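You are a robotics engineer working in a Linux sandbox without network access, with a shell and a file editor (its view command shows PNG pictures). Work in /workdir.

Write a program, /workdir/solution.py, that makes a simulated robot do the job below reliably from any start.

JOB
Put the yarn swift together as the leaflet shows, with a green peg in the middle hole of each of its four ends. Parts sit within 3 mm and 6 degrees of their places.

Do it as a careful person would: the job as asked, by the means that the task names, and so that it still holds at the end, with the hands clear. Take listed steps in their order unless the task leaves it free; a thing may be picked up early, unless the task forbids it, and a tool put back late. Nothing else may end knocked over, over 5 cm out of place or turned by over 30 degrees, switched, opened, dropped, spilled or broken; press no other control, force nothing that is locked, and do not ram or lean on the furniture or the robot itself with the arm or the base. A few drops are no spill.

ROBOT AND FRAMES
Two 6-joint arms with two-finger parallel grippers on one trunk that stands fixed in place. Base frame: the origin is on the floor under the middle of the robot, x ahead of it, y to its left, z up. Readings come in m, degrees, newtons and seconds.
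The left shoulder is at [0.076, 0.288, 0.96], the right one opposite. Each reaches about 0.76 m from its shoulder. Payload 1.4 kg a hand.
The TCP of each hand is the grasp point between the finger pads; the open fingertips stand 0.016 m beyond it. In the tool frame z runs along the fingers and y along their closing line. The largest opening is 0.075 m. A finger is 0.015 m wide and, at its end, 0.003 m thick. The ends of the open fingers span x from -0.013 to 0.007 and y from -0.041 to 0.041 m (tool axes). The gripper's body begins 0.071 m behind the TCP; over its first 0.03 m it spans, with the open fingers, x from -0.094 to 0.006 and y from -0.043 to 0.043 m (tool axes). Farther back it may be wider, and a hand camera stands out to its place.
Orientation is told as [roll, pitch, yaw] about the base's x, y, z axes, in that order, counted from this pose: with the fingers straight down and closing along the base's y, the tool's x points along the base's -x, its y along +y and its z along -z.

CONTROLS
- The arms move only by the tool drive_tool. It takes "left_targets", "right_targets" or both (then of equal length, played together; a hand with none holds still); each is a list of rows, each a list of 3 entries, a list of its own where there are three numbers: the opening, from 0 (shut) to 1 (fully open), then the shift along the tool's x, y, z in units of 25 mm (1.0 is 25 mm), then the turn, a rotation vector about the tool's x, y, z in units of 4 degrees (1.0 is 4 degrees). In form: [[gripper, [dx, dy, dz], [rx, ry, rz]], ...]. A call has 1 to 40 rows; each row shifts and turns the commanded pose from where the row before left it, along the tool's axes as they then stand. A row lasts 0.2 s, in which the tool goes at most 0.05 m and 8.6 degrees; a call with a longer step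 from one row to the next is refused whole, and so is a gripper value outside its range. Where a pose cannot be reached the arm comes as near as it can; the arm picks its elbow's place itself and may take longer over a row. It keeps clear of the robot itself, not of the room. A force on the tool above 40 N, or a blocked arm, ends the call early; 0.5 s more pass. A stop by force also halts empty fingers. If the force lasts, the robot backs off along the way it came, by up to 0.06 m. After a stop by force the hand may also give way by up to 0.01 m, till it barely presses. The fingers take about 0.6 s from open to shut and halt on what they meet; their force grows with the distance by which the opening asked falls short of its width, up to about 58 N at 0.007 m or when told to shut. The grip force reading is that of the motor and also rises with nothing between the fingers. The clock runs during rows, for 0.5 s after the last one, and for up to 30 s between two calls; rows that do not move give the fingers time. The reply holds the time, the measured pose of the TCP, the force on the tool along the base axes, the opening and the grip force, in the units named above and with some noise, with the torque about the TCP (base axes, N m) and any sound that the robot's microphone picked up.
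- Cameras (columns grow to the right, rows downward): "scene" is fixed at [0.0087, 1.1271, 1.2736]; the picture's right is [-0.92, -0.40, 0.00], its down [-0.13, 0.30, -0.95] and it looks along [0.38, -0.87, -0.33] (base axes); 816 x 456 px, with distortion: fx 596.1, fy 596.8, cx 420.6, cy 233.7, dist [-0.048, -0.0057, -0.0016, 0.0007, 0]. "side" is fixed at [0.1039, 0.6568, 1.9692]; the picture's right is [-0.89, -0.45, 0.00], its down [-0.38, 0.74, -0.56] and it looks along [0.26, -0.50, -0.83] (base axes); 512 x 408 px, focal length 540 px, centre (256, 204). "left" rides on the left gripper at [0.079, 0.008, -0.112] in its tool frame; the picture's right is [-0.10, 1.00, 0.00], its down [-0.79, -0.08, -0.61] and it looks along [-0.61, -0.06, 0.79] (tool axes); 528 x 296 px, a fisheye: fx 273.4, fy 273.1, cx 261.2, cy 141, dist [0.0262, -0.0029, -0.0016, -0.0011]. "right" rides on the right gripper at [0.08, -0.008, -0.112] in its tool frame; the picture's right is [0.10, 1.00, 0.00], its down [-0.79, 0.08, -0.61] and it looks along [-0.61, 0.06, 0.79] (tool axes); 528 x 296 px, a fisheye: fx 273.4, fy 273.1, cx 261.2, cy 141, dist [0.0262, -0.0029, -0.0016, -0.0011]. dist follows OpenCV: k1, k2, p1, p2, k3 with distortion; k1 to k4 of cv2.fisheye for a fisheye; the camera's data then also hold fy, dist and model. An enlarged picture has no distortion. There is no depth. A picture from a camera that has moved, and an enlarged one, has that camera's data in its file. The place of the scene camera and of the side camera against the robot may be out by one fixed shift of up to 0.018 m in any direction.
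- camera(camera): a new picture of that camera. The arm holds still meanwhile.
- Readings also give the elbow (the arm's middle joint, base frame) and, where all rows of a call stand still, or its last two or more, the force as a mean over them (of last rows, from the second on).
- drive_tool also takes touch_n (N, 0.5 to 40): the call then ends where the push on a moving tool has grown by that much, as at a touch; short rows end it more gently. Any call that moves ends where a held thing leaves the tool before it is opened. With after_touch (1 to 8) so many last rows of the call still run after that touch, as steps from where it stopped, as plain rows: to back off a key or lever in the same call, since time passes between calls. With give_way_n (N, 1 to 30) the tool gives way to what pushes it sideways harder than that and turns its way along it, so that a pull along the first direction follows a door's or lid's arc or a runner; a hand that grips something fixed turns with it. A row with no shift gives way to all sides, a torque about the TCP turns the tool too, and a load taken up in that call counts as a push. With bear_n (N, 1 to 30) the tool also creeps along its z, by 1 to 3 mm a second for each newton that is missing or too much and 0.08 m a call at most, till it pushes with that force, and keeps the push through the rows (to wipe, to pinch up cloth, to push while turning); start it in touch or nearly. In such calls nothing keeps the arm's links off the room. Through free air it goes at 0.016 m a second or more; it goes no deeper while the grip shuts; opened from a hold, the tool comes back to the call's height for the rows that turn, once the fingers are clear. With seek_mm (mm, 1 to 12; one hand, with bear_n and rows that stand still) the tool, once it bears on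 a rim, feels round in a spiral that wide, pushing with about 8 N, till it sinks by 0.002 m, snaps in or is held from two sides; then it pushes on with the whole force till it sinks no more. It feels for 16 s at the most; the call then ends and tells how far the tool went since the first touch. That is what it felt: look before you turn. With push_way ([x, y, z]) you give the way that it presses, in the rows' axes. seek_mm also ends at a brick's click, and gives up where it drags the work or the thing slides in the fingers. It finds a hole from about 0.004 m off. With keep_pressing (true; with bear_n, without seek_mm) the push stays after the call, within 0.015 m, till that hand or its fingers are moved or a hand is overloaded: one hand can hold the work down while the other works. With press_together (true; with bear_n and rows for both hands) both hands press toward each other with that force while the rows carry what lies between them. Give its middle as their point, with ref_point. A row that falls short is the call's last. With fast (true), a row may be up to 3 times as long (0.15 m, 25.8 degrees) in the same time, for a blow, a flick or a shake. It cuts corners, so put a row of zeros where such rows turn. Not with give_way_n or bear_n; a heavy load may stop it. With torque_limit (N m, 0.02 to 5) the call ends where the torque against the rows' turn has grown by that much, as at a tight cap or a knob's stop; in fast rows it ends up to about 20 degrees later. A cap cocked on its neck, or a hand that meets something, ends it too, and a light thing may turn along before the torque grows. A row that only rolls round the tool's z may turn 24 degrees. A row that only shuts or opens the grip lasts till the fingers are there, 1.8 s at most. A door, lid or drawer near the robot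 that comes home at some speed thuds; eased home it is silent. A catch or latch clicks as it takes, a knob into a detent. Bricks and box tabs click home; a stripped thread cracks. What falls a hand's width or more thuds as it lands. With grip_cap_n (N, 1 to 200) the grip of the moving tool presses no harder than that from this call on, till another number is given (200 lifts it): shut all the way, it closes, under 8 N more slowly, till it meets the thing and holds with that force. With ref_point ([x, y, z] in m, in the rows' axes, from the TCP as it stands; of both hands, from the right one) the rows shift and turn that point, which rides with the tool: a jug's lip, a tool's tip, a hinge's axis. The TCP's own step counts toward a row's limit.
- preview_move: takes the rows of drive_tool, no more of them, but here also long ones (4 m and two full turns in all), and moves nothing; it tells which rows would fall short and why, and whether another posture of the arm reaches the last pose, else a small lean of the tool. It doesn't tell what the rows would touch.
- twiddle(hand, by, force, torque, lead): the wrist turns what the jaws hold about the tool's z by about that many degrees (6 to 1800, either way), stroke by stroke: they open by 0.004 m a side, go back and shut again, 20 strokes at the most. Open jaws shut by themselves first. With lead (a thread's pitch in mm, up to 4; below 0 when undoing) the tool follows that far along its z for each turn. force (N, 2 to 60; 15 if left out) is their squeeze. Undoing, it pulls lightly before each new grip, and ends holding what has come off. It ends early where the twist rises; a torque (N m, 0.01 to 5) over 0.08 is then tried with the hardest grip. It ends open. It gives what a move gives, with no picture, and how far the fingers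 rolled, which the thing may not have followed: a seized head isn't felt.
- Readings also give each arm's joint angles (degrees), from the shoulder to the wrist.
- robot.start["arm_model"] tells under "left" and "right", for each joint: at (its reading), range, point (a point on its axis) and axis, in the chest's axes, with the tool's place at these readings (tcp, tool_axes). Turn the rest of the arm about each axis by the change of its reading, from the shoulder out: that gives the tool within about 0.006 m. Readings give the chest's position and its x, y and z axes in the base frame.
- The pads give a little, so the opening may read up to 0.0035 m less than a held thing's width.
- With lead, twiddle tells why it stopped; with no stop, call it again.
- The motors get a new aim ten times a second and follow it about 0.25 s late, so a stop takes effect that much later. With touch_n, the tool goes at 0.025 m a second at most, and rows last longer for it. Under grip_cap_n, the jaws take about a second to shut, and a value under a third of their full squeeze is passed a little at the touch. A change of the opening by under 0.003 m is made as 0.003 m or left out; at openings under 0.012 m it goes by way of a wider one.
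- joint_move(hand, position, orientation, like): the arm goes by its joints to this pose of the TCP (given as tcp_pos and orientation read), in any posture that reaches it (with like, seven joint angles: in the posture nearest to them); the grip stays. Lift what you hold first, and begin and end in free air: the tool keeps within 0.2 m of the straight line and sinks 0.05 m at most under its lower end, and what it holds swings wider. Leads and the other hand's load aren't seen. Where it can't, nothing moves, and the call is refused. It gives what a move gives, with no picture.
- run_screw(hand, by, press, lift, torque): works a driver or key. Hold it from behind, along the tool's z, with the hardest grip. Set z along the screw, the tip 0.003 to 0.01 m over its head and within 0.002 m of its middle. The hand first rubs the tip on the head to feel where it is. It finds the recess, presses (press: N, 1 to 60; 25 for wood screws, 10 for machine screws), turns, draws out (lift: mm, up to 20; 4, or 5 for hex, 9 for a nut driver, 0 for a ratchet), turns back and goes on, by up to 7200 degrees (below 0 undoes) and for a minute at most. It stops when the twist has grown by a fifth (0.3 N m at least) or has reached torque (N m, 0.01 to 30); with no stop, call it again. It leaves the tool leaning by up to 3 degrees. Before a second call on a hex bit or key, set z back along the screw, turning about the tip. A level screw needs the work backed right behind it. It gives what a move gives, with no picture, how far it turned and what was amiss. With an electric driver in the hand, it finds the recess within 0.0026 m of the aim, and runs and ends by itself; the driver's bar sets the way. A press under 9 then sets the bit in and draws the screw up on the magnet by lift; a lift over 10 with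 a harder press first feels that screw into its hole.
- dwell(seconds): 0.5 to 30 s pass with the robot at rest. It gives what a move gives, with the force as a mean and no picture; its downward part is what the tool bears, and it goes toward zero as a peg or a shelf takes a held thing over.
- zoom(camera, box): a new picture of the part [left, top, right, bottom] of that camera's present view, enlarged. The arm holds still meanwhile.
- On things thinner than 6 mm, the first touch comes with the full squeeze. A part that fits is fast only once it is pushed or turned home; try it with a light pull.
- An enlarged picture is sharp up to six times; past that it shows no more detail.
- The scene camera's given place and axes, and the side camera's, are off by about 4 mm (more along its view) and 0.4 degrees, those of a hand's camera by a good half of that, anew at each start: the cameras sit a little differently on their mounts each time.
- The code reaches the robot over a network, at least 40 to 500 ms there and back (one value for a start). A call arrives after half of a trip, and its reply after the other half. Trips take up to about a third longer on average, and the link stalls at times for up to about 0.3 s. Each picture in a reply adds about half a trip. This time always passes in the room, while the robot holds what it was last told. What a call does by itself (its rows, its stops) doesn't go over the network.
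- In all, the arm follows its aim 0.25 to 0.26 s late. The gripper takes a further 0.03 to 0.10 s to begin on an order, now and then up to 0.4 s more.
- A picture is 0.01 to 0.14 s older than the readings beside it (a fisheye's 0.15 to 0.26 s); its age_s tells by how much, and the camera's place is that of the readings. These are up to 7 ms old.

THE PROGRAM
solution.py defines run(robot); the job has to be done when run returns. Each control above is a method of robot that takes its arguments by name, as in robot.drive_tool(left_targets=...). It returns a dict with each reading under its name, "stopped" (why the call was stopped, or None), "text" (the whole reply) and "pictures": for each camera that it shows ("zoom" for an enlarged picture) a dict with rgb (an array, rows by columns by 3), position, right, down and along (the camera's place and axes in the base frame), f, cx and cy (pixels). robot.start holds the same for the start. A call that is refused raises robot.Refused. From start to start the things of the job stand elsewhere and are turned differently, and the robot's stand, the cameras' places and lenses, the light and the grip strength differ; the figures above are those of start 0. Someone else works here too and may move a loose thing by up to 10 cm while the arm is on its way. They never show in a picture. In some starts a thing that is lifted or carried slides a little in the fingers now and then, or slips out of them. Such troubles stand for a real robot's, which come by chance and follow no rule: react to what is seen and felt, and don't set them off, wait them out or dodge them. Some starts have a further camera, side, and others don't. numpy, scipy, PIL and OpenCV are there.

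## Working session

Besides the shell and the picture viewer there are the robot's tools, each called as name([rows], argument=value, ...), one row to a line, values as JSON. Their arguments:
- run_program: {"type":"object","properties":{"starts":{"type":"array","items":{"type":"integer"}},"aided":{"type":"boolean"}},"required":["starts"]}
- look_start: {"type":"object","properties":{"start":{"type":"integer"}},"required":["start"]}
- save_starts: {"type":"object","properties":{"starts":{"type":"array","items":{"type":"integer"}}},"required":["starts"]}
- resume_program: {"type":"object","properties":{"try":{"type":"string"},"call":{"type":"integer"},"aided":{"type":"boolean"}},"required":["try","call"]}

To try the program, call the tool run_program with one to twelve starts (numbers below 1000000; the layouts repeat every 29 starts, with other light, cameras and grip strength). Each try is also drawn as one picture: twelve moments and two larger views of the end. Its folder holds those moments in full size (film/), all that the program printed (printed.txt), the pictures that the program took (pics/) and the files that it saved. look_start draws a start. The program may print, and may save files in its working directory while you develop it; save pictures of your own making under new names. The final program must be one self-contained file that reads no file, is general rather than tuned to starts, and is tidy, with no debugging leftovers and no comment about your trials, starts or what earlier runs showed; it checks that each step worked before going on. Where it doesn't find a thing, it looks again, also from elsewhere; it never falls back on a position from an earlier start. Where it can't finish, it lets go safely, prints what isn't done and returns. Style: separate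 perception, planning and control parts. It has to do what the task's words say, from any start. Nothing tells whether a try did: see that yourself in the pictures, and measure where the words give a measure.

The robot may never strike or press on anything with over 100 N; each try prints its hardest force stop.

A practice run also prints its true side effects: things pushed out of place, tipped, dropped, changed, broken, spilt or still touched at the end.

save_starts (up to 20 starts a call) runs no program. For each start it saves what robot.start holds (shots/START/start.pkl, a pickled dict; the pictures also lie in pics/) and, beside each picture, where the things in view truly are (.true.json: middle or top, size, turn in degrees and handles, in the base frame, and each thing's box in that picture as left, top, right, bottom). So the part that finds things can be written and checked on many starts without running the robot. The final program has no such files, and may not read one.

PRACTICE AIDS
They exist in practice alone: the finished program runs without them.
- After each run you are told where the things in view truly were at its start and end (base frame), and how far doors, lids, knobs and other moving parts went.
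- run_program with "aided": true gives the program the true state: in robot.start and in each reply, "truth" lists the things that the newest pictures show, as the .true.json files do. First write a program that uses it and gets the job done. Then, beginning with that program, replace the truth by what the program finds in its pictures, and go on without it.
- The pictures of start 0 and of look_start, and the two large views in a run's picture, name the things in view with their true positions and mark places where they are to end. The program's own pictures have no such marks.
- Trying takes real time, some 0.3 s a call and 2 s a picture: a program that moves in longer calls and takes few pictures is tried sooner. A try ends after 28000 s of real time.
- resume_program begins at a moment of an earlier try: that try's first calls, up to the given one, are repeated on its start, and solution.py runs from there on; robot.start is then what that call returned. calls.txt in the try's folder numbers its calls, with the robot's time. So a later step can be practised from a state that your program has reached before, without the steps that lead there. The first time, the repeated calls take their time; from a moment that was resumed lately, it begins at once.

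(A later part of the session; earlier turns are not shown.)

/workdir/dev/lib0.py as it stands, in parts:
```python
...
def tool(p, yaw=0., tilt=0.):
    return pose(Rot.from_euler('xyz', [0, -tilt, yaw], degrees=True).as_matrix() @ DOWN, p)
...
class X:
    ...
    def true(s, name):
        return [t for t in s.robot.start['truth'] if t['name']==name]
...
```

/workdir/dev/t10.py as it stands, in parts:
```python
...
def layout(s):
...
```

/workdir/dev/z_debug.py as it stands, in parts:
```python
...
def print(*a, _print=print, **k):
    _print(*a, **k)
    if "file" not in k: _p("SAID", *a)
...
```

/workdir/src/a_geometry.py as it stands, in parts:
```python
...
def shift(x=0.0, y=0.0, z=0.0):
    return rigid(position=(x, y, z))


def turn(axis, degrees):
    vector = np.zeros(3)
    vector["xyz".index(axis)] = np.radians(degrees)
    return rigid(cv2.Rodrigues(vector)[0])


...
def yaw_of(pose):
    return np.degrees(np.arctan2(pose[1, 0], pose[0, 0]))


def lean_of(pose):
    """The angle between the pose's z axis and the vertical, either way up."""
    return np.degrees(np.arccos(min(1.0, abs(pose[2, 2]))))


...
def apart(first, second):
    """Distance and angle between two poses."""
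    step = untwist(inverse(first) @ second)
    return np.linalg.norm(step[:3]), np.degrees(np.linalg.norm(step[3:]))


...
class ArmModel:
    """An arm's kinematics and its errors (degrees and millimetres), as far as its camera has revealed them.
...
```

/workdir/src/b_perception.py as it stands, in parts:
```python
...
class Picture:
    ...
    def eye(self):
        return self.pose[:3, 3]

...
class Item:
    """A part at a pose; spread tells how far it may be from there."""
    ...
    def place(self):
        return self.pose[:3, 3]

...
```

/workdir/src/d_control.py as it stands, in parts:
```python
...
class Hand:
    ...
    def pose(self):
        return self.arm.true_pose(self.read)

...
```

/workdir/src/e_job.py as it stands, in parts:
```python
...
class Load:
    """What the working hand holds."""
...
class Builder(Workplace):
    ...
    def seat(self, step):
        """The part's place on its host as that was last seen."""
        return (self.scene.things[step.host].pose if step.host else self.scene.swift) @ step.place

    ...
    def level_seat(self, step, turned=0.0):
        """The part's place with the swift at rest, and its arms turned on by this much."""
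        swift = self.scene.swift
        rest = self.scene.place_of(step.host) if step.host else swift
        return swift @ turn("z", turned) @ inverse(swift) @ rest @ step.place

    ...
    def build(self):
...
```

run_program(starts=[19,20,21,22,23,24,25,26,27,28])

```text
start 19: the program ran to its end; ended at 585 s after 379 calls; force stops 0; side effects: none; picture: runs/069_start19/film.png
truly, at the start (base frame, m): swift base middle [0.494, -0.077, 0.77], turned 89.0 degrees; dark cross foot middle [0.434, 0.187, 0.763], turned 2.0 degrees; bearing disc middle [0.515, -0.339, 0.752], turned -178.0 degrees; swift arm middle [0.431, 0.267, 0.763], turned 2.0 degrees; swift arm middle [0.428, 0.347, 0.763], turned 2.0 degrees; green yarn peg middle [0.35, -0.306, 0.798], turned -93.0 degrees; green yarn peg middle [0.346, -0.405, 0.798], turned -93.0 degrees; green yarn peg middle [0.45, -0.31, 0.798], turned -93.0 degrees; green yarn peg middle [0.446, -0.41, 0.798], turned -93.0 degrees; swift peg board middle [0.448, -0.37, 0.752], turned -93.0 degrees; swift bar board middle [0.431, 0.267, 0.747], turned -88.0 degrees
truly, at the end (base frame, m): swift base middle [0.386, -0.058, 0.77], turned 1.0 degrees; dark cross foot middle [0.386, -0.058, 0.749], turned -90.0 degrees; bearing disc middle [0.387, -0.059, 0.764], turned -56.0 degrees; swift arm middle [0.386, -0.058, 0.779], turned 0.0 degrees; swift arm middle [0.386, -0.058, 0.779], turned -90.0 degrees; green yarn peg middle [0.387, 0.047, 0.822], turned -48.0 degrees; green yarn peg middle [0.385, -0.163, 0.822], turned -47.0 degrees; green yarn peg middle [0.491, -0.058, 0.822], turned -60.0 degrees; green yarn peg middle [0.281, -0.058, 0.822], turned -47.0 degrees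; swift bar board middle [0.431, 0.267, 0.747], turned -88.0 degrees; swift peg board middle [0.446, -0.369, 0.752], turned -93.0 degrees; closet door middle [0.327, -0.766, 1.056], slid to 0.88 (shut 0.0, open 0.88)
truly, parts that move: closet door slides from 0 (shut) to 880 (open) mm: 880 at the start, 880 to 880 on the way, 880 at the end
The yarn swift is together.

start 20: the program ran to its end; ended at 719 s after 409 calls; force stops 0; side effects: none; picture: runs/069_start20/film.png
truly, at the start (base frame, m): swift base middle [0.555, -0.004, 0.77], turned 180.0 degrees; dark cross foot middle [0.489, 0.296, 0.763], turned 3.0 degrees; bearing disc middle [0.656, -0.19, 0.752], turned -143.0 degrees; swift arm middle [0.451, 0.381, 0.763], turned 175.0 degrees; swift arm middle [0.481, 0.455, 0.763], turned 3.0 degrees; green yarn peg middle [0.404, -0.224, 0.798], turned -85.0 degrees; green yarn peg middle [0.413, -0.323, 0.798], turned -85.0 degrees; green yarn peg middle [0.504, -0.215, 0.798], turned -85.0 degrees; green yarn peg middle [0.512, -0.315, 0.798], turned -85.0 degrees; swift peg board middle [0.509, -0.275, 0.752], turned -85.0 degrees; swift bar board middle [0.485, 0.375, 0.747], turned -87.0 degrees
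truly, at the end (base frame, m): swift base middle [0.454, -0.005, 0.77], turned 179.0 degrees; dark cross foot middle [0.454, -0.005, 0.749], turned -91.0 degrees; bearing disc middle [0.455, -0.005, 0.764], turned -127.0 degrees; swift arm middle [0.454, -0.005, 0.779], turned 180.0 degrees; swift arm middle [0.454, -0.005, 0.779], turned -90.0 degrees; green yarn peg middle [0.349, -0.004, 0.822], turned -59.0 degrees; green yarn peg middle [0.454, -0.11, 0.822], turned -70.0 degrees; green yarn peg middle [0.455, 0.1, 0.822], turned -11.0 degrees; green yarn peg middle [0.559, -0.005, 0.822], turned -11.0 degrees; closet door middle [0.377, -0.666, 1.056], slid to 0.88 (shut 0.0, open 0.88); swift bar board middle [0.485, 0.376, 0.747], turned -87.0 degrees; swift peg board middle [0.507, -0.275, 0.752], turned -85.0 degrees
truly, parts that move: closet door slides from 0 (shut) to 880 (open) mm: 880 at the start, 880 to 880 on the way, 880 at the end
The yarn swift is together.

start 21: the program ran to its end; ended at 691 s after 395 calls; force stops 0; side effects: none; picture: runs/069_start21/film.png
truly, at the start (base frame, m): swift base middle [0.517, -0.029, 0.77], turned -43.0 degrees; dark cross foot middle [0.517, 0.195, 0.763], turned 0.0 degrees; bearing disc middle [0.662, -0.262, 0.752], turned -110.0 degrees; swift arm middle [0.516, 0.275, 0.763], turned 0.0 degrees; swift arm middle [0.516, 0.355, 0.763], turned 0.0 degrees; green yarn peg middle [0.418, -0.323, 0.798], turned -85.0 degrees; green yarn peg middle [0.427, -0.423, 0.798], turned -85.0 degrees; green yarn peg middle [0.518, -0.314, 0.798], turned -85.0 degrees; green yarn peg middle [0.527, -0.413, 0.798], turned -85.0 degrees; closet door middle [0.377, -0.766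, 1.056], slid to 0.88 (shut 0.0, open 0.88); swift bar board middle [0.516, 0.275, 0.747], turned -90.0 degrees; swift peg board middle [0.523, -0.374, 0.752], turned -85.0 degrees
truly, at the end (base frame, m): swift base middle [0.475, -0.058, 0.77], turned 0.0 degrees; dark cross foot middle [0.475, -0.059, 0.749], turned -90.0 degrees; bearing disc middle [0.475, -0.058, 0.764], turned -64.0 degrees; swift arm middle [0.475, -0.058, 0.779], turned 0.0 degrees; swift arm middle [0.475, -0.058, 0.779], turned -91.0 degrees; green yarn peg middle [0.37, -0.057, 0.822], turned -43.0 degrees; green yarn peg middle [0.473, -0.163, 0.822], turned -58.0 degrees; green yarn peg middle [0.476, 0.047, 0.822], turned -44.0 degrees; green yarn peg middle [0.58, -0.059, 0.822], turned -9.0 degrees; swift peg board middle [0.522, -0.373, 0.752], turned -85.0 degrees; swift bar board middle [0.516, 0.275, 0.747], turned -90.0 degrees; closet door middle [0.377, -0.766, 1.056], slid to 0.88 (shut 0.0, open 0.88)
truly, parts that move: closet door slides from 0 (shut) to 880 (open) mm: 880 at the start, 880 to 880 on the way, 880 at the end
The yarn swift is together.

start 22: the program ran to its end; ended at 596 s after 424 calls; force stops 0; side effects: none; picture: runs/069_start22/film.png
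truly, at the start (base frame, m): swift base middle [0.501, 0.034, 0.77], turned -8.0 degrees; dark cross foot middle [0.458, 0.285, 0.763], turned -8.0 degrees; bearing disc middle [0.586, -0.301, 0.752], turned -39.0 degrees; swift arm middle [0.469, 0.364, 0.763], turned -8.0 degrees; swift arm middle [0.48, 0.443, 0.763], turned -8.0 degrees; green yarn peg middle [0.369, -0.189, 0.798], turned -95.0 degrees; green yarn peg middle [0.36, -0.289, 0.798], turned -95.0 degrees; green yarn peg middle [0.468, -0.198, 0.798], turned -95.0 degrees; green yarn peg middle [0.459, -0.298, 0.798], turned -95.0 degrees; closet door middle [0.327, -0.666, 1.056], slid to 0.88 (shut 0.0, open 0.88); swift bar board middle [0.469, 0.364, 0.747], turned -98.0 degrees; swift peg board middle [0.463, -0.258, 0.752], turned -95.0 degrees
truly, at the end (base frame, m): swift base middle [0.405, 0.033, 0.77], turned -61.0 degrees; dark cross foot middle [0.405, 0.034, 0.749], turned 29.0 degrees; bearing disc middle [0.406, 0.033, 0.764], turned 0.0 degrees; swift arm middle [0.406, 0.033, 0.779], turned -61.0 degrees; swift arm middle [0.405, 0.033, 0.779], turned 29.0 degrees; green yarn peg middle [0.354, 0.125, 0.822], turned -58.0 degrees; green yarn peg middle [0.457, -0.058, 0.822], turned -51.0 degrees; green yarn peg middle [0.497, 0.085, 0.822], turned -56.0 degrees; green yarn peg middle [0.314, -0.018, 0.822], turned -41.0 degrees; closet door middle [0.327, -0.666, 1.056], slid to 0.88 (shut 0.0, open 0.88); swift bar board middle [0.469, 0.364, 0.747], turned -98.0 degrees; swift peg board middle [0.462, -0.258, 0.752], turned -95.0 degrees
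truly, parts that move: closet door slides from 0 (shut) to 880 (open) mm: 880 at the start, 880 to 880 on the way, 880 at the end
The yarn swift is together.

start 23: the program ran to its end; ended at 829 s after 446 calls; force stops 0; side effects: none; picture: runs/069_start23/film.png
truly, at the start (base frame, m): swift base middle [0.537, 0.076, 0.77], turned -177.0 degrees; dark cross foot middle [0.519, 0.304, 0.763], turned 6.0 degrees; bearing disc middle [0.678, -0.255, 0.752], turned 14.0 degrees; swift arm middle [0.511, 0.383, 0.763], turned 6.0 degrees; swift arm middle [0.503, 0.463, 0.763], turned 6.0 degrees; green yarn peg middle [0.409, -0.214, 0.798], turned -82.0 degrees; green yarn peg middle [0.423, -0.313, 0.798], turned -82.0 degrees; green yarn peg middle [0.508, -0.199, 0.798], turned -82.0 degrees; green yarn peg middle [0.522, -0.298, 0.798], turned -82.0 degrees; closet door middle [0.377, -0.666, 1.056], slid to 0.88 (shut 0.0, open 0.88); swift bar board middle [0.511, 0.383, 0.747], turned -84.0 degrees; swift peg board middle [0.516, -0.259, 0.752], turned -82.0 degrees
truly, at the end (base frame, m): swift base middle [0.454, 0.013, 0.77], turned 105.0 degrees; dark cross foot middle [0.454, 0.013, 0.749], turned 15.0 degrees; bearing disc middle [0.454, 0.013, 0.764], turned 74.0 degrees; swift arm middle [0.454, 0.013, 0.779], turned -76.0 degrees; swift arm middle [0.454, 0.012, 0.779], turned 14.0 degrees; green yarn peg middle [0.555, 0.038, 0.822], turned -96.0 degrees; green yarn peg middle [0.352, -0.013, 0.822], turned -41.0 degrees; green yarn peg middle [0.428, 0.115, 0.822], turned -22.0 degrees; green yarn peg middle [0.479, -0.089, 0.822], turned -52.0 degrees; closet door middle [0.377, -0.666, 1.056],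 slid to 0.88 (shut 0.0, open 0.88); swift bar board middle [0.511, 0.383, 0.747], turned -84.0 degrees; swift peg board middle [0.515, -0.259, 0.752], turned -82.0 degrees
truly, parts that move: closet door slides from 0 (shut) to 880 (open) mm: 880 at the start, 880 to 880 on the way, 880 at the end
The yarn swift is together.

start 24: the program ran to its end; ended at 218 s after 123 calls; force stops 0; side effects: none; picture: runs/069_start24/film.png
truly, at the start (base frame, m): swift base middle [0.591, 0.074, 0.77], turned 79.0 degrees; dark cross foot middle [0.513, 0.281, 0.763], turned 0.0 degrees; bearing disc middle [0.634, -0.145, 0.751], turned -92.0 degrees; swift arm middle [0.513, 0.361, 0.763], turned 0.0 degrees; swift arm middle [0.513, 0.441, 0.763], turned 0.0 degrees; green yarn peg middle [0.407, -0.205, 0.798], turned -92.0 degrees; green yarn peg middle [0.403, -0.305, 0.798], turned -92.0 degrees; green yarn peg middle [0.507, -0.209, 0.798], turned -92.0 degrees; green yarn peg middle [0.502, -0.309, 0.798], turned -92.0 degrees; swift peg board middle [0.504, -0.269, 0.752], turned -92.0 degrees; swift bar board middle [0.513, 0.361, 0.747], turned -90.0 degrees
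truly, at the end (base frame, m): swift base middle [0.597, 0.076, 0.77], turned 78.0 degrees; dark cross foot middle [0.597, 0.076, 0.749], turned -11.0 degrees; bearing disc middle [0.597, 0.076, 0.764], turned -43.0 degrees; swift arm middle [0.513, 0.361, 0.763], turned 0.0 degrees; swift arm middle [0.513, 0.441, 0.763], turned 0.0 degrees; green yarn peg middle [0.407, -0.205, 0.798], turned -92.0 degrees; green yarn peg middle [0.403, -0.305, 0.798], turned -92.0 degrees; green yarn peg middle [0.507, -0.209, 0.798], turned -92.0 degrees; green yarn peg middle [0.502, -0.309, 0.798], turned -92.0 degrees; closet door middle [0.377, -0.666, 1.056], slid to 0.88 (shut 0.0, open 0.88); swift bar board middle [0.513, 0.361, 0.747], turned -90.0 degrees; swift peg board middle [0.504, -0.269, 0.752], turned -92.0 degrees
truly, parts that move: closet door slides from 0 (shut) to 880 (open) mm: 880 at the start, 880 to 880 on the way, 880 at the end
Not finished: the lower arm is out of reach. Not in place: lower arm, upper arm, first peg, second peg, third peg, fourth peg.

start 25: the program ran to its end; ended at 572 s after 387 calls; force stops 0; side effects: none; picture: runs/069_start25/film.png
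truly, at the start (base frame, m): swift base middle [0.453, 0.009, 0.77], turned 94.0 degrees; dark cross foot middle [0.473, 0.238, 0.763], turned 5.0 degrees; bearing disc middle [0.628, -0.312, 0.75], turned -95.0 degrees; swift arm middle [0.466, 0.318, 0.763], turned 5.0 degrees; swift arm middle [0.459, 0.398, 0.763], turned 5.0 degrees; green yarn peg middle [0.357, -0.244, 0.798], turned -94.0 degrees; green yarn peg middle [0.349, -0.343, 0.798], turned -94.0 degrees; green yarn peg middle [0.456, -0.251, 0.798], turned -94.0 degrees; green yarn peg middle [0.449, -0.351, 0.798], turned -94.0 degrees; swift peg board middle [0.452, -0.311, 0.752], turned -94.0 degrees; swift bar board middle [0.466, 0.318, 0.747], turned -85.0 degrees
truly, at the end (base frame, m): swift base middle [0.454, 0.007, 0.77], turned 94.0 degrees; dark cross foot middle [0.454, 0.007, 0.749], turned 4.0 degrees; bearing disc middle [0.454, 0.007, 0.764], turned -71.0 degrees; swift arm middle [0.454, 0.007, 0.779], turned -85.0 degrees; swift arm middle [0.454, 0.008, 0.779], turned 4.0 degrees; green yarn peg middle [0.349, -0.001, 0.822], turned -1.0 degrees; green yarn peg middle [0.463, -0.097, 0.822], turned -66.0 degrees; green yarn peg middle [0.446, 0.112, 0.822], turned -10.0 degrees; green yarn peg middle [0.559, 0.016, 0.822], turned -11.0 degrees; swift peg board middle [0.451, -0.311, 0.752], turned -94.0 degrees; swift bar board middle [0.466, 0.318, 0.747], turned -85.0 degrees; closet door middle [0.327, -0.716, 1.056], slid to 0.88 (shut 0.0, open 0.88)
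truly, parts that move: closet door slides from 0 (shut) to 880 (open) mm: 880 at the start, 880 to 880 on the way, 880 at the end
Trying again: the disc is not where it was.
The yarn swift is together.

start 26: the program ran to its end; ended at 584 s after 388 calls; force stops 0; side effects: none; picture: runs/069_start26/film.png
truly, at the start (base frame, m): swift base middle [0.531, -0.03, 0.77], turned 161.0 degrees; dark cross foot middle [0.448, 0.23, 0.763], turned 3.0 degrees; bearing disc middle [0.635, -0.334, 0.749], turned 177.0 degrees; swift arm middle [0.462, 0.322, 0.763], turned -172.0 degrees; swift arm middle [0.439, 0.389, 0.763], turned 3.0 degrees; green yarn peg middle [0.351, -0.248, 0.798], turned -89.0 degrees; green yarn peg middle [0.353, -0.348, 0.798], turned -89.0 degrees; green yarn peg middle [0.451, -0.246, 0.798], turned -89.0 degrees; green yarn peg middle [0.453, -0.346, 0.798], turned -89.0 degrees; closet door middle [0.327, -0.716, 1.056], slid to 0.88 (shut 0.0, open 0.88); swift bar board middle [0.444, 0.31, 0.747], turned -87.0 degrees; swift peg board middle [0.452, -0.306, 0.752], turned -89.0 degrees
truly, at the end (base frame, m): swift base middle [0.409, -0.03, 0.77], turned 106.0 degrees; dark cross foot middle [0.409, -0.03, 0.749], turned 16.0 degrees; bearing disc middle [0.409, -0.031, 0.764], turned -138.0 degrees; swift arm middle [0.409, -0.03, 0.779], turned 106.0 degrees; swift arm middle [0.409, -0.03, 0.779], turned 16.0 degrees; green yarn peg middle [0.51, -0.001, 0.822], turned -110.0 degrees; green yarn peg middle [0.438, -0.131, 0.822], turned -47.0 degrees; green yarn peg middle [0.38, 0.071, 0.822], turned -58.0 degrees; green yarn peg middle [0.308, -0.059, 0.822], turned -29.0 degrees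; swift bar board middle [0.444, 0.31, 0.747], turned -87.0 degrees; swift peg board middle [0.451, -0.307, 0.752], turned -89.0 degrees; closet door middle [0.327, -0.716, 1.056], slid to 0.88 (shut 0.0, open 0.88)
truly, parts that move: closet door slides from 0 (shut) to 880 (open) mm: 880 at the start, 880 to 880 on the way, 880 at the end
The yarn swift is together.

start 27: the program ran to its end; ended at 743 s after 398 calls; force stops 0; side effects: none; picture: runs/069_start27/film.png
truly, at the start (base frame, m): swift base middle [0.372, 0.091, 0.77], turned -138.0 degrees; dark cross foot middle [0.389, 0.339, 0.763], turned 4.0 degrees; bearing disc middle [0.466, -0.208, 0.752], turned -58.0 degrees; swift arm middle [0.384, 0.418, 0.763], turned 4.0 degrees; swift arm middle [0.379, 0.498, 0.763], turned 4.0 degrees; green yarn peg middle [0.297, -0.135, 0.798], turned -95.0 degrees; green yarn peg middle [0.289, -0.235, 0.798], turned -95.0 degrees; green yarn peg middle [0.397, -0.143, 0.798], turned -95.0 degrees; green yarn peg middle [0.389, -0.243, 0.798], turned -95.0 degrees; closet door middle [0.277, -0.616, 1.056], slid to 0.88 (shut 0.0, open 0.88); swift bar board middle [0.384, 0.418, 0.747], turned -86.0 degrees; swift peg board middle [0.392, -0.203, 0.752], turned -95.0 degrees
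truly, at the end (base frame, m): swift base middle [0.377, 0.092, 0.77], turned -137.0 degrees; dark cross foot middle [0.376, 0.092, 0.749], turned -47.0 degrees; bearing disc middle [0.376, 0.093, 0.764], turned -30.0 degrees; swift arm middle [0.377, 0.092, 0.779], turned 44.0 degrees; swift arm middle [0.377, 0.093, 0.779], turned -46.0 degrees; green yarn peg middle [0.304, 0.168, 0.822], turned -39.0 degrees; green yarn peg middle [0.452, 0.165, 0.822], turned -38.0 degrees; green yarn peg middle [0.301, 0.02, 0.822], turned -67.0 degrees; green yarn peg middle [0.449, 0.017, 0.822], turned -62.0 degrees; closet door middle [0.277, -0.616, 1.056], slid to 0.88 (shut 0.0, open 0.88); swift bar board middle [0.384, 0.418, 0.747], turned -86.0 degrees; swift peg board middle [0.391, -0.203, 0.752], turned -95.0 degrees
truly, parts that move: closet door slides from 0 (shut) to 880 (open) mm: 880 at the start, 880 to 880 on the way, 880 at the end
The yarn swift is together.

start 28: the program ran to its end; ended at 607 s after 386 calls; force stops 0; side effects: none; picture: runs/069_start28/film.png
truly, at the start (base frame, m): swift base middle [0.579, -0.096, 0.77], turned 40.0 degrees; dark cross foot middle [0.524, 0.176, 0.763], turned -2.0 degrees; bearing disc middle [0.58, -0.344, 0.752], turned -78.0 degrees; swift arm middle [0.527, 0.256, 0.763], turned -2.0 degrees; swift arm middle [0.529, 0.336, 0.763], turned -2.0 degrees; green yarn peg middle [0.417, -0.303, 0.798], turned -95.0 degrees; green yarn peg middle [0.408, -0.402, 0.798], turned -95.0 degrees; green yarn peg middle [0.517, -0.311, 0.798], turned -95.0 degrees; green yarn peg middle [0.508, -0.411, 0.798], turned -95.0 degrees; closet door middle [0.377, -0.766, 1.056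], slid to 0.88 (shut 0.0, open 0.88); swift bar board middle [0.527, 0.256, 0.747], turned -92.0 degrees; swift peg board middle [0.511, -0.371, 0.752], turned -95.0 degrees
truly, at the end (base frame, m): swift base middle [0.484, -0.06, 0.77], turned 0.0 degrees; dark cross foot middle [0.484, -0.06, 0.749], turned -90.0 degrees; bearing disc middle [0.484, -0.06, 0.764], turned -50.0 degrees; swift arm middle [0.484, -0.061, 0.779], turned 0.0 degrees; swift arm middle [0.484, -0.061, 0.779], turned -90.0 degrees; green yarn peg middle [0.484, 0.044, 0.822], turned -53.0 degrees; green yarn peg middle [0.589, -0.061, 0.822], turned -62.0 degrees; green yarn peg middle [0.379, -0.061, 0.822], turned -55.0 degrees; green yarn peg middle [0.483, -0.166, 0.822], turned -65.0 degrees; swift peg board middle [0.509, -0.372, 0.752], turned -95.0 degrees; swift bar board middle [0.527, 0.256, 0.747], turned -92.0 degrees; closet door middle [0.377, -0.766, 1.056], slid to 0.88 (shut 0.0, open 0.88)
truly, parts that move: closet door slides from 0 (shut) to 880 (open) mm: 880 at the start, 880 to 880 on the way, 880 at the end
The yarn swift is together.
```

```bash
cd /workdir && cp solution.py bak/final_069.py && cat runs/069_start24/printed.txt; head -40 runs/069_start24/calls.txt | tr '\n' ';'; ls dev/*.py | tr '\n' ' '; ls shots | tr '\n' ' '
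```

```text
Not finished: the lower arm is out of reach. Not in place: lower arm, upper arm, first peg, second peg, third peg, fourth peg.
1 3.0 s drive_tool;2 5.8 s drive_tool;3 5.9 s zoom;4 13.2 s drive_tool;5 15.0 s drive_tool;6 15.1 s zoom;7 22.1 s drive_tool;8 25.8 s drive_tool;9 25.9 s zoom;10 30.1 s drive_tool;11 33.5 s drive_tool;12 33.6 s zoom;13 38.6 s drive_tool;14 41.1 s drive_tool;15 41.2 s zoom;16 44.9 s drive_tool;17 46.5 s drive_tool;18 50.1 s drive_tool;19 50.2 s zoom;20 52.9 s drive_tool;21 53.0 s zoom;22 55.4 s drive_tool;23 55.5 s zoom;24 57.8 s drive_tool;25 59.9 s drive_tool;26 59.9 s zoom;27 63.9 s drive_tool;28 63.9 s zoom;29 66.0 s drive_tool;30 66.1 s zoom;31 67.7 s drive_tool;32 67.7 s zoom;33 69.3 s drive_tool;34 69.3 s zoom;35 70.8 s drive_tool;36 70.9 s zoom;37 72.4 s drive_tool;38 72.5 s zoom;39 74.0 s drive_tool;40 77.6 s drive_tool;dev/bench1.py dev/bench2.py dev/bench_lib.py dev/bias.py dev/c2.py dev/chain.py dev/chainv.py dev/col.py dev/common.py dev/crop.py dev/e1.py dev/e10.py dev/e2.py dev/e3.py dev/e4.py dev/e5.py dev/e6.py dev/e7.py dev/e8.py dev/e9.py dev/ed.py dev/fit0.py dev/fr.py dev/fr2.py dev/kin0.py dev/lib0.py dev/lint.py dev/mont.py dev/p_friction.py dev/p_noise.py dev/p_release.py dev/pg.py dev/pg2.py dev/play.py dev/play2.py dev/play3.py dev/play4.py dev/play5.py dev/plot.py dev/rat.py dev/relook.py dev/relook_old.py dev/replay.py dev/resume.py dev/rig.py dev/slam.py dev/sm.py dev/sv.py dev/sv2.py dev/t1.py dev/t10.py dev/t100.py dev/t101.py dev/t102.py dev/t103.py dev/t2.py dev/t20.py dev/t21.py dev/t22.py dev/t23.py dev/t24.py dev/t25.py dev/t3.py dev/t30.py dev/t31.py dev/t4.py dev/t40.py dev/t41.py dev/t42.py dev/t43.py dev/t44.py dev/t45.py dev/t46.py dev/t5.py dev/t50.py dev/t51.py dev/t52.py dev/t53.py dev/t54.py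 dev/t55.py dev/t56.py dev/t57.py dev/t6.py dev/t60.py dev/t61.py dev/t62.py dev/t63.py dev/t64.py dev/t65.py dev/t66.py dev/t67.py dev/t68.py dev/t69.py dev/t7.py dev/t70.py dev/t71.py dev/t72.py dev/t73.py dev/t74.py dev/t75.py dev/t76.py dev/t77.py dev/t78.py dev/t79.py dev/t8.py dev/t80.py dev/t81.py dev/t82.py dev/t83.py dev/t84.py dev/t85.py dev/t86.py dev/t87.py dev/t88.py dev/t89.py dev/t9.py dev/t90.py dev/t91.py dev/t92.py dev/t93.py dev/t94.py dev/t95.py dev/t96.py dev/t97.py dev/t98.py dev/t99.py dev/tru.py dev/truecam.py dev/x1.py dev/x2.py dev/x3.py dev/x4.py dev/x5.py dev/x6.py dev/x7.py dev/x_base.py dev/x_calib.py dev/z_debug.py dev/zo.py 0 1 10 11 12 13 14 15 16 17 18 2 3 4 5 6 7 8 9 
```

View /workdir/runs/069_start24/film.png

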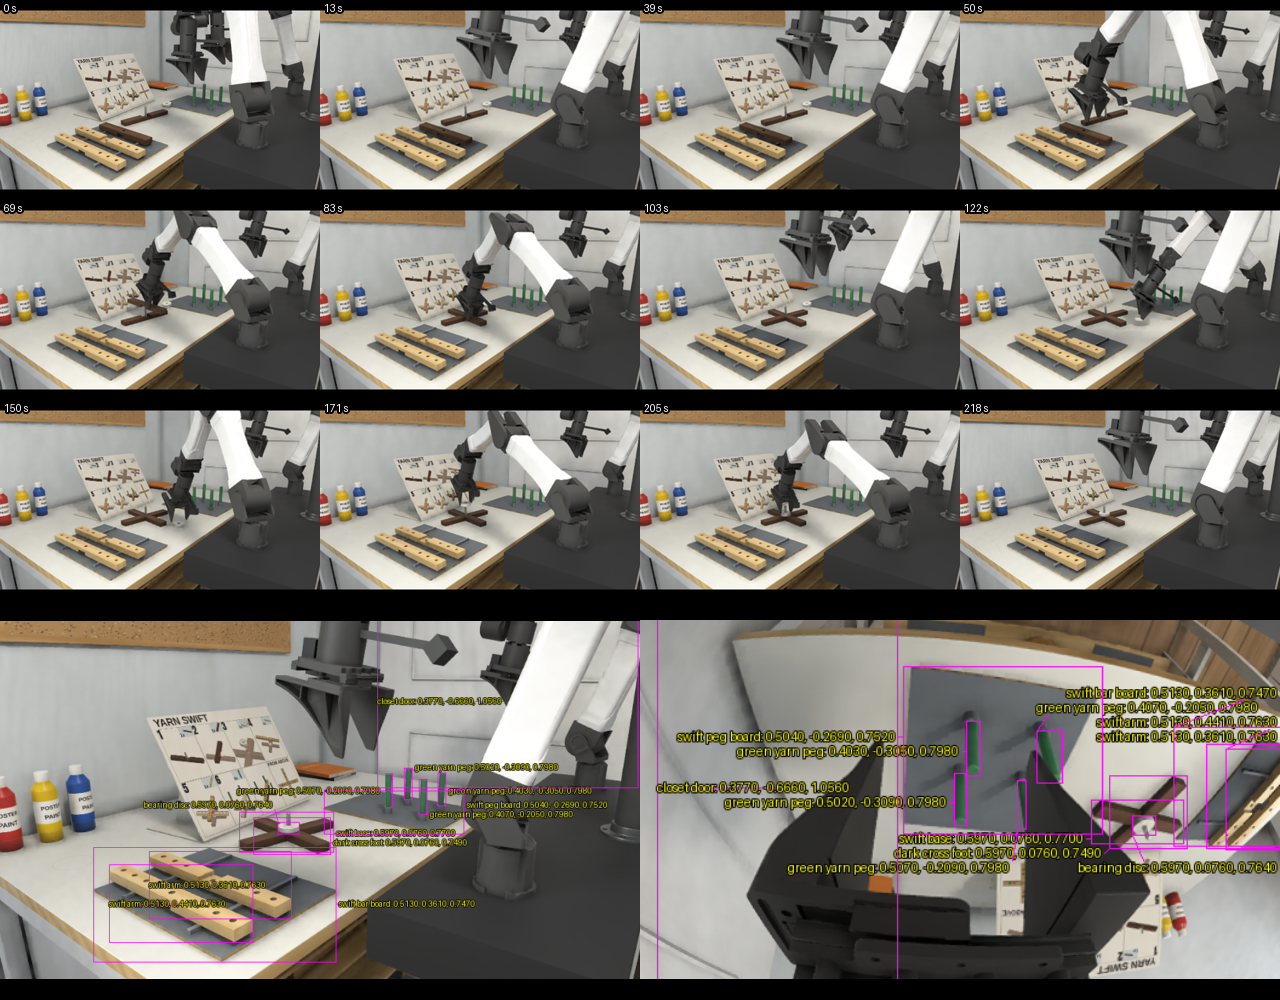

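```bash
cd /workdir && grep -l "swift is not where" runs/*/printed.txt | tr '\n' ' '; echo; grep -n "^class Item" -A32 src/b_perception.py; grep -n "^class ArmModel" -A75 src/a_geometry.py; cat dev/common.py | head -30; grep -n "def bar_shape" -A32 src/a_geometry.py
```

```text
runs/027_start12/printed.txt runs/027_start2/printed.txt runs/027_start3/printed.txt runs/035_start34/printed.txt runs/035_start42/printed.txt runs/037_start16/printed.txt runs/040_start31/printed.txt runs/041_start32/printed.txt runs/041_start35/printed.txt runs/044_start29/printed.txt runs/045_start32/printed.txt runs/045_start35/printed.txt runs/045_start60/printed.txt runs/045_start61/printed.txt runs/045_start64/printed.txt runs/045_start65/printed.txt runs/046_start64/printed.txt runs/049_start65/printed.txt runs/049_start87/printed.txt runs/050_start101/printed.txt runs/050_start87/printed.txt runs/050_start92/printed.txt runs/050_start99/printed.txt runs/055_start126/printed.txt runs/055_start133/printed.txt runs/056_start130/printed.txt runs/059_start158/printed.txt 
120:class Item:
121-    """A part at a pose; spread tells how far it may be from there."""
122-    shape: Shape
123-    pose: np.ndarray
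124-    spread: np.ndarray = field(default_factory=lambda: spread(5, 3, 2, 4))
125-    held: bool = False
126-    pivot: np.ndarray = field(default_factory=lambda: np.zeros(3))  # the point that it would turn about
127-    support: float = 0.0    # the share of its outline that the picture bears out
128-    merit: float = 0.0      # edge points that show plainly around its middle, less those that do not
129-    seen: int = 0           # outline points in view
130-    remoteness: float = 0.0     # of the view that it was seen in
131-    remainder: np.ndarray = None    # the further step, in its own axes, that the picture alone asks for
132-    doubt: np.ndarray = None        # the covariance of that step
133-
134-    @property
135-    def place(self):
136-        return self.pose[:3, 3]
137-
138-    @property
139-    def reach(self):
140-        """How far from the item's edges to look for those of the picture."""
141-        if self.held:
142-            return 1.6 * self.spread[2]
143-        most = 0.03 if self.shape is BOARD else 0.014 if self.shape.boxes else 0.01
144-        return np.clip(1.6 * self.spread[1], 0.004, most)
145-
146-    @property
147-    def found(self):
148-        return self.seen >= 25 and self.support >= 0.55
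149-
150-    def moved(self, motion):
151-        return replace(self, pose=motion @ self.pose)
152-
180:class ArmModel:
181-    """An arm's kinematics and its errors (degrees and millimetres), as far as its camera has revealed them.
182-
183-    Joint offsets and shifts of tool and base last; a small sway of the tool comes and goes with the posture.
184-    """
185-    OFFSETS, TOOL, BASE, SWAY = slice(0, 6), slice(6, 9), slice(9, 12), slice(12, 18)
186-
187-    def __init__(self, side):
188-        self.side, self.errors = side, np.zeros(18)
189-
190-    def _parts(self, errors):
191-        sway = twist(errors[self.SWAY] * spread(1, 1, 1, 1))
192-        displacement = sway[:3, 3] + errors[self.BASE] / 1000
193-        return errors[self.OFFSETS], shift(*errors[self.TOOL] / 1000), sway[:3, :3], displacement
194-
195-    def true_pose(self, read, change=0.0):
196-        offsets, tool, rotation, displacement = self._parts(self.errors + change)
197-        pose = forward(self.side, joints_of(self.side, read)[0] + offsets) @ tool
198-        return rigid(rotation @ pose[:3, :3], pose[:3, 3] + displacement)
199-
200-    def read_joints(self, poses):
201-        offsets, tool, rotation, displacement = self._parts(self.errors)
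202-        poses = np.array(poses)
203-        poses[..., :3, :3], poses[..., :3, 3] = rotation.T @ poses[..., :3, :3], poses[..., :3, 3] - displacement
204-        joints, slack = joints_of(self.side, poses @ inverse(tool))
205-        return joints - offsets, slack
206-
207-    def read_pose(self, pose):
208-        """The reading at which the tool comes nearest to the pose, with the arm not quite stretched."""
209-        read = forward(self.side, self.read_joints(pose)[0])
210-        return forward(self.side, joints_of(self.side, read, LEAST_SLACK)[0])
211-
212-    def joint_errors(self, read):
213-        """By how much the true joint angles differ from their readings at this pose."""
214-        return joints_of(self.side, self.true_pose(read))[0] - joints_of(self.side, read)[0]
215-
216-    def margin(self, poses):
217-        """The room left at each pose, true or as read: degrees to a joint's stop, or millimetres of stretch."""
218-        joints, slack = (np.array(both) for both in zip(self.read_joints(poses), joints_of(self.side, poses)))
219-        room = np.minimum(joints - JOINT_RANGE[:, 0], JOINT_RANGE[:, 1] - joints)
220-        return np.minimum(room.min(axis=-1), 1000 * slack).min(axis=0)
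221-
222-    def sensitivity(self, read):
223-        """How the tool's true pose changes with each of the errors."""
224-        pose, steps = self.true_pose(read), np.eye(len(self.errors))
225-        return np.array([sway_between(pose, self.true_pose(read, 0.01 * step)) / 0.01 for step in steps]).T
226-
227-
228-# A finger's cross-sections along the tool's z: (z, rear x, front x, thickness).
229-FINGER_SECTIONS = [(0.016, -0.013, 0.005, 0.003), (0.0, -0.022, 0.006, 0.007),
230-                   (-0.02, -0.036, 0.006, 0.014), (-0.058, -0.08, 0.006, 0.029),
231-                   (-0.075, -0.094, 0.006, 0.029)]
232-PALM = ((-0.094, -0.048, -0.2), (0.006, 0.048, -0.064))
233-
234-
235-def corners(low, high):
236-    return np.array(list(itertools.product(*zip(low, high))), float)
237-
238-
239-def gripper_hulls(opening):
240-    """Convex pieces of the gripper in the tool frame, each as its corner points."""
241-    hulls = [corners(*PALM)]
242-    for sign in (-1, 1):
243-        rings = [[(x, sign * (opening / 2 + y), z) for x in (rear, front) for y in (0, thick)]
244-                 for z, rear, front, thick in FINGER_SECTIONS]
245-        hulls += [np.array(a + b) for a, b in zip(rings, rings[1:])]
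246-    return hulls
247-
248-
249-def gripper_points(opening):
250-    """Points on the fingers, and on the palm, wrist and camera, in the tool frame."""
251-    z, rear, front, thick = np.array(FINGER_SECTIONS[::-1]).T
252-    fingers = [(x, sign * (opening / 2 + y), height)
253-               for height in np.arange(0.016, -0.07, -0.006) for sign in (-1, 1)
254-               for x in np.linspace(np.interp(height, z, rear), np.interp(height, z, front), 5)
255-               for y in (0, np.interp(height, z, thick))]
import sys, pickle, time, glob, os
sys.path.insert(0,'/workdir/dev')
from mont import mont
for _f in sorted(glob.glob('/workdir/src/[a-z]_*.py')):
    exec(compile(open(_f).read(), _f, 'exec'))
np.set_printoptions(precision=2, suppress=True, linewidth=170)
def rpose(r,h): return rigid(Rotation.from_euler('xyz', r[h+'_orientation'], degrees=True).as_matrix() @ FINGERS_DOWN, r[h+'_tcp_pos'])
def overlay(pic, items, others=(), S=1.5, gain=170):
    im=cv2.resize(np.clip(pic.rgb[...,::-1]*gain,0,255).astype(np.uint8),None,fx=S,fy=S,interpolation=cv2.INTER_CUBIC)
    for k,it in enumerate(items):
        e,o=visible_edges(pic,it,list(items)+list(others))
        if not len(e): continue
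        f=match_edges(pic,it.pose,e,o,2.0); P=carry(it.pose,e['point']); miss=edge_equations(pic,P,f)[0]
        for u,g in zip(pic.project(P)[0],f.valid&(abs(miss)<1.2)):
            cv2.circle(im,tuple(((u+0.5)*S-0.5).round().astype(int)),1,(255,255,0) if g else (0,0,255),-1)
        cv2.putText(im,'%.2f/%d'%(it.support,it.seen),(5,40+18*k),0,0.5,(0,255,255),1)
    return im
364:def bar_shape(length, colour, notch_up, holes=(), pin=False):
365-    """A bar along x with a half-lap notch; the origin is the middle of the notch's floor."""
366-    w, h, n, b = BAR_WIDTH / 2, BAR_HEIGHT / 2, NOTCH_WIDTH / 2, NOTCH_BEVEL
367-    way, end = (1 if notch_up else -1), length / 2
368-    half = [(end, -h), (end, h), (n + b, h), (n, h - b), (n, 0)]
369-    profile = np.array([(x, 0, way * z) for x, z in half + [(-x, z) for x, z in half[::-1]]])
370-    runs = np.roll(profile, -1, axis=0) - profile
371-    normals = way * unit(np.cross((0, 1, 0), runs))
372-    edges, side = [], np.array([0, w, 0])
373-    for i, (point, run, normal) in enumerate(zip(profile, runs, normals)):
374-        edges += [straight_edge(point + s * side, point + run + s * side, normal, (0, s, 0), colour)
375-                  for s in (-1, 1)]
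376-        if point[2] != 0:
377-            edges.append(straight_edge(point - side, point + side, normals[i - 1], normal, colour))
378-    for x in holes:
379-        edges += hole_rims(x, HOLE_RADIUS, -h, h, colour) + hole_rims(-x, HOLE_RADIUS, -h, h, colour)
380-    cylinders = []
381-    if pin:
382-        cylinders = [(PIN_RADIUS, 0.0, PIN_TOP - PIN_BEVEL, STEEL)]
383-        edges += [round_edge((0, 0, PIN_TOP - PIN_BEVEL), PIN_RADIUS, (1, 1), (1, 0), STEEL),
384-                  round_edge((0, 0, PIN_TOP), PIN_RADIUS - PIN_BEVEL, (0, 1), (1, 1), STEEL)]
385-    else:
386-        edges += hole_rims(0.0, BORE_RADIUS, *sorted((0.0, -way * h)), colour)
387-    blocks = [(-end, end, -h, 0), (n + b, end, 0, h), (-end, -n - b, 0, h),
388-              (n, n + b, 0, h - b), (-n - b, -n, 0, h - b)]
389-    boxes = [(np.array([x0, -w, min(way * z0, way * z1)]), np.array([x1, w, max(way * z0, way * z1)]))
390-             for x0, x1, z0, z1 in blocks]
391-    return Shape(colour, np.concatenate(edges), boxes, cylinders)
392-
393-
394-def disc_shape():
395-    """The bearing disc about z; the origin is its middle."""
396-    h, b, edges = DISC_HEIGHT / 2, DISC_BEVEL, []
```

save_starts(starts=[19,20,21,22,23,24,25,26,27,28])

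```text
shots/19: start.pkl, pics/000_scene.true.json, pics/000_right.true.json, pics/000_left.true.json, pics/000_side.true.json
shots/20: start.pkl, pics/000_scene.true.json, pics/000_right.true.json, pics/000_left.true.json, pics/000_side.true.json
shots/21: start.pkl, pics/000_scene.true.json, pics/000_right.true.json, pics/000_left.true.json, pics/000_side.true.json
shots/22: start.pkl, pics/000_scene.true.json, pics/000_right.true.json, pics/000_left.true.json, pics/000_side.true.json
shots/23: start.pkl, pics/000_scene.true.json, pics/000_right.true.json, pics/000_left.true.json, pics/000_side.true.json
shots/24: start.pkl, pics/000_scene.true.json, pics/000_right.true.json, pics/000_left.true.json, pics/000_side.true.json
shots/25: start.pkl, pics/000_scene.true.json, pics/000_right.true.json, pics/000_left.true.json, pics/000_side.true.json
shots/26: start.pkl, pics/000_scene.true.json, pics/000_right.true.json, pics/000_left.true.json, pics/000_side.true.json
shots/27: start.pkl, pics/000_scene.true.json, pics/000_right.true.json, pics/000_left.true.json, pics/000_side.true.json
shots/28: start.pkl, pics/000_scene.true.json, pics/000_right.true.json, pics/000_left.true.json, pics/000_side.true.json
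```

```bash
cd /workdir/dev && grep -l "true.json" *.py | tr '\n' ' '; echo; python3 -c "
import json
d=json.load(open('../shots/24/pics/000_side.true.json'))
print(json.dumps(d)[:1500])"; grep -l "plan_site" *.py | tr '\n' ' '; cat $(grep -l "plan_site" *.py | grep -v z_debug | tail -1) | head -50
```

```text
col.py t10.py 
{"time_s": 0.0, "things": [{"name": "swift base", "centre": [0.591, 0.074, 0.77], "size": [0.24, 0.034, 0.06], "yaw": 79.0, "tilt": 0, "foot_top_z": [0.74, 0.8], "box": [175, 196, 221, 266]}, {"name": "dark cross foot", "centre": [0.513, 0.281, 0.763], "size": [0.24, 0.034, 0.018], "yaw": 0.0, "tilt": 180, "foot_top_z": [0.754, 0.772], "box": [165, 278, 294, 298]}, {"name": "bearing disc", "centre": [0.634, -0.145, 0.751], "size": [0.048, 0.048, 0.012], "yaw": -92.0, "tilt": 13, "foot_top_z": [0.74, 0.762], "box": [183, 171, 201, 186]}, {"name": "swift arm", "centre": [0.513, 0.361, 0.763], "size": [0.32, 0.034, 0.018], "yaw": 0.0, "tilt": 0, "foot_top_z": [0.754, 0.772], "box": [133, 309, 321, 332]}, {"name": "swift arm", "centre": [0.513, 0.441, 0.763], "size": [0.32, 0.034, 0.018], "yaw": 0.0, "tilt": 180, "foot_top_z": [0.754, 0.772], "box": [121, 346, 328, 372]}, {"name": "green yarn peg", "centre": [0.407, -0.205, 0.798], "size": [0.016, 0.016, 0.102], "yaw": -92.0, "tilt": 0, "foot_top_z": [0.747, 0.849], "box": [273, 134, 280, 165]}, {"name": "green yarn peg", "centre": [0.403, -0.305, 0.798], "size": [0.016, 0.016, 0.102], "yaw": -92.0, "tilt": 0, "foot_top_z": [0.747, 0.849], "box": [273, 120, 279, 139]}, {"name": "green yarn peg", "centre": [0.507, -0.209, 0.798], "size": [0.016, 0.016, 0.102], "yaw": -92.0, "tilt": 0, "foot_top_z": [0.747, 0.849], "box": [236, 134, 243, 164]}, {"name": "green yarn peg", "centre": [0.502, -0.309, 0.798],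 "size": [0.016, 0.016, 0.10
t45.py from t10 import *
arms=[ArmModel('left'),ArmModel('right')]
for s in map(int,sys.argv[1:]) if sys.argv[1:] else range(19):
    sc=layout(s); t0=time.time()
    W=plan_site(arms,sc); b=sc.things['base']
    out='%2d %.1fs base %.2f %.2f %4.0f -> '%(s,time.time()-t0,*b.place[:2],yaw_of(b.pose))+('stay' if W is b.pose else '%.2f %.2f %4.0f'%(*W[:2,3],yaw_of(W)))
    steps=([('base',W)] if W is not b.pose else [])+[('cross foot',W@turn('z',90)),('disc',W@shift(z=DISC_SEAT)),('lower arm',W@shift(z=ARM_SEAT)),('upper arm',W@shift(z=ARM_SEAT)@turn('z',90))]+[(p,W@turn('z',90*k)@shift(PEG_HOLE,0,ARM_SEAT+0.009)) for k,p in enumerate(PEGS)]
    for n,seat in steps:
      for _ in range(5):
        it=sc.things[n]; p=plan_transfer(arms,it,[seat],sc.besides(n))
        if not p or p.cost>CLASH:
            t0=time.time(); r=plan_relay(arms,sc,n,[seat])
            if r: out+=' | relay %.0fs %s%.0f m%.0f c%.0f to %.2f %.2f'%(time.time()-t0,r[1].side[0],lean_of(r[1].grip.tool),arms[r[1].side=='right'].margin(it.pose@turn('z',r[1].spin)@r[1].grip.tool),r[1].cost,*r[0][:2,3]); it.pose=r[0]; continue
        if not p:
            d=plan_drag(arms,sc,n)
            if not d: out+=' | %s NONE'%n; break
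            out+=' | drag %s tilt %.0f m%.0f %s'%(d.way[:2].round(3),lean_of(d.tool),arms[1].margin(shift(*it.place)@d.tool),joints_of('right',shift(*it.place)@d.tool)[0].round()); it.pose=shift(*d.way)@it.pose; continue
        a=arms[p.side=='right']
        out+=' | %s %s%.0f m%.0f/%.0f c%.0f'%(n[:2],p.side[0],lean_of(p.grip.tool),a.margin(it.pose@turn('z',p.spin)@p.grip.tool),a.margin(seat@turn('z',p.seat_spin)@p.grip.tool),p.cost) if p.cost>15 or n=='disc' else ''
        break
      it.pose=seat
    print(out,flush=True)
```

```bash
cd /workdir/dev && cat t10.py | head -40; cat > t104.py <<'E'
"""dry run of the whole plan on true layouts: t104.py [starts] ; START:dx,dy,dyaw shifts the base"""
from t10 import *
class Dry(Builder):
    def __init__(s,sc):
        s.arms=[ArmModel('left'),ArmModel('right')]; s.scene=sc; s.out=''; s.load=None; s.helper=None; s.worst=0
    def note(s,name,plan,tag=''):
        s.worst=max(s.worst,plan.cost); s.out+=' | %s%s %s%.0f%s c%.0f'%(tag,name[:2],plan.arm.side[0],lean_of(plan.grip.tool@FLIP),'p' if plan.grip.width<0.012 else '',plan.cost)
    def take(s,step,plan): s.load=Load(step.name,plan,None,None)
    def set_down(s,place):
        s.note(s.load.name,s.load.plan,'relay '); s.scene.things[s.load.name]=Item(s.scene.things[s.load.name].shape,place); s.load=None
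    def drag(s,name,plan):
        s.out+=' | drag'; it=s.scene.things[name]; s.scene.things[name]=Item(it.shape,shift(*plan.way)@it.pose)
    def sits(s,step): return apart(s.scene.things[step.name].pose,s.seat(step))[0]<0.001
    def deliver(s,step):
        s.note(step.name,s.load.plan); it=s.scene.things[step.name]; s.scene.things[step.name]=Item(it.shape,s.level_seat(step)); s.load=None
        if step.gate: s.scene.built[step.name]=s.scene.built.get(step.host,np.eye(4))@step.place
    def use(s,side): pass
    def survey(s,least=0): pass
    def inspect(s,*a): pass
FLIP=np.diag([-1.,1,-1,1])
def dry(a):
    n,*m=a.split(':'); sc=layout(int(n))
    if m:
        dx,dy,dyaw=map(float,m[0].split(',')); b=sc.things['base']; b.pose=shift(dx,dy)@b.pose@turn('z',dyaw)
    b=sc.things['base']; d=Dry(sc); t0=time.time(); head='%s base %.2f %.2f %4.0f'%(a,*b.place[:2],yaw_of(b.pose))
    try: d.build(); end=''
    except Unfinished as e: end=' FAIL %s'%e
    print(head,'-> %.2f %.2f %4.0f'%(*sc.swift[:2,3],yaw_of(sc.swift)),d.out,end,'%.0fs'%(time.time()-t0),flush=True)
if __name__=='__main__':
    for a in sys.argv[1:] or map(str,range(29)): dry(a)
E
timeout 550 python3 t104.py 24 19 20 21 22 23 25 26 27 28
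```

```text
from common import *
import json
def layout(s):
    seen={}
    for f in glob.glob(f'/workdir/shots/{s}/pics/*.true.json'):
        d=json.load(open(f)); d=d.get('things',d) if isinstance(d,dict) else d
        for t in d: seen[(t['name'],tuple(t['centre']))]=t
    sc=Scene(); pegs=list(PEGS); boards=list(BOARDS)
    for t in seen.values():
        n=t['name']; x,y,z=t['centre']
        if n=='swift base': sc.things['base']=Item(BASE,level(x,y,0.749,t['yaw']))
        elif n=='dark cross foot': sc.things['cross foot']=Item(FOOT,level(x,y,z,t['yaw']))
        elif n=='swift arm': sc.things['lower arm' if t['tilt']<90 else 'upper arm']=Item(LOWER_ARM if t['tilt']<90 else UPPER_ARM_BAR,level(x,y,z,t['yaw']))
        elif n=='bearing disc': sc.things['disc']=Item(DISC,level(x,y,z))
        elif 'peg board' in n or 'bar board' in n: sc.things[boards.pop(0)]=Item(BOARD,level(x,y,0.746,t['yaw']+90))
        elif 'yarn peg' in n: sc.things[pegs.pop(0)]=Item(SEATED_PEG,level(x,y,0.764))
    return sc
if __name__=='__main__':
  ims=[]
  for s in range(19):
    sc=layout(s); im=np.full((300,420,3),255,np.uint8)
    px=lambda P:np.c_[210-P[:,1]*300,300-(P[:,0])*300].round().astype(int)
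    for n,it in sc.things.items():
        for u in px(carry(it.pose,it.shape.edges['point'])): cv2.circle(im,tuple(u),0,{WOOD:(0,160,220),DARK:(0,0,120),GREEN:(0,140,0),WHITE:(255,0,0),SLATE:(90,90,90)}[it.shape.colour],-1)
    for side in SIDES: cv2.circle(im,tuple(px(ARM_ROOT[side][None])[0]),int(0.62*300),(200,200,200),1)
    cv2.putText(im,str(s),(5,20),0,0.7,(0,0,0),2); cv2.rectangle(im,(0,0),(419,299),(0,0,0)); ims.append(im)
  mont(ims,'/workdir/dev/m2.png',4)
24 base 0.59 0.07   79 -> 0.59 0.07   79  | cr l25 c2 | relay di r35 c27 | di l28 c27  FAIL the lower arm is out of reach 3s
19 base 0.49 -0.08   89 -> 0.39 -0.06    0  | ba r15 c2 | cr l15 c2 | di r5 c21 | lo l15 c1 | up l15 c1 | fi r20 c0 | th r20 c3 | se r10 c1 | fo r35 c9  21s
20 base 0.56 -0.00  180 -> 0.45 0.00    0  | ba r25 c3 | cr l15 c2 | relay di r35 c12 | di l15 c19 | lo l15 c1 | up l15 c3 | th r35 c5 | fi r35 c4 | fo r35 c10 | se r20 c1  26s
21 base 0.52 -0.03  -43 -> 0.47 -0.03    0  | ba l25 c2 | cr l15 c3 | relay di r35 c9 | di r15 c19 | lo l15 c2 | up l25 c3 | th r28 c4 | fi r35 c4 | fo r42 c12 | se r20 c1  20s
22 base 0.50 0.03   -8 -> 0.41 0.03  120  | ba l15 c1 | cr l15 c2 | di r22 c21 | lo l15 c1 | up l15 c3 | fi r20 c4 | th r35 c12 | se r20 c0 | fo r28 c2  21s
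23 base 0.54 0.08 -177 -> 0.45 0.03  120  | ba l15 c1 | cr l15 c2 | relay di r47 c19 | di l15 c19 | lo l15 c1 | up l25 c3 | th r28 c4 | fi r42 c24 | fo r28 c4 | se r20 c1  24s
25 base 0.45 0.01   94 -> 0.45 0.01   94  | cr l15 c2 | di r28 c22 | lo l15 c1 | up l15 c2 | th r35 c6 | fi r35 c5 | fo r42 c12 | se r20 c1  22s
26 base 0.53 -0.03  161 -> 0.41 -0.01  105  | ba l25 c2 | cr l15 c2 | di r28 c22 | lo l15 c1 | up l15 c2 | th r20 c1 | fi r28 c6 | fo r28 c5 | se r20 c1  26s
27 base 0.37 0.09 -138 -> 0.37 0.09 -138  | cr l15 c1 | di r15 c21 | lo l15 c2 | up l15 c1 | th r20 c0 | fi l20 c7 | fo r20 c1 | se l42 c22  39s
28 base 0.58 -0.10   40 -> 0.47 -0.09    0  | ba r15 c2 | cr l25 c3 | di r15 c35 | lo l25 c3 | up l25 c5 | fi r20 c2 | th r35 c4 | se r42 c22 | fo r20 c1  15s
```

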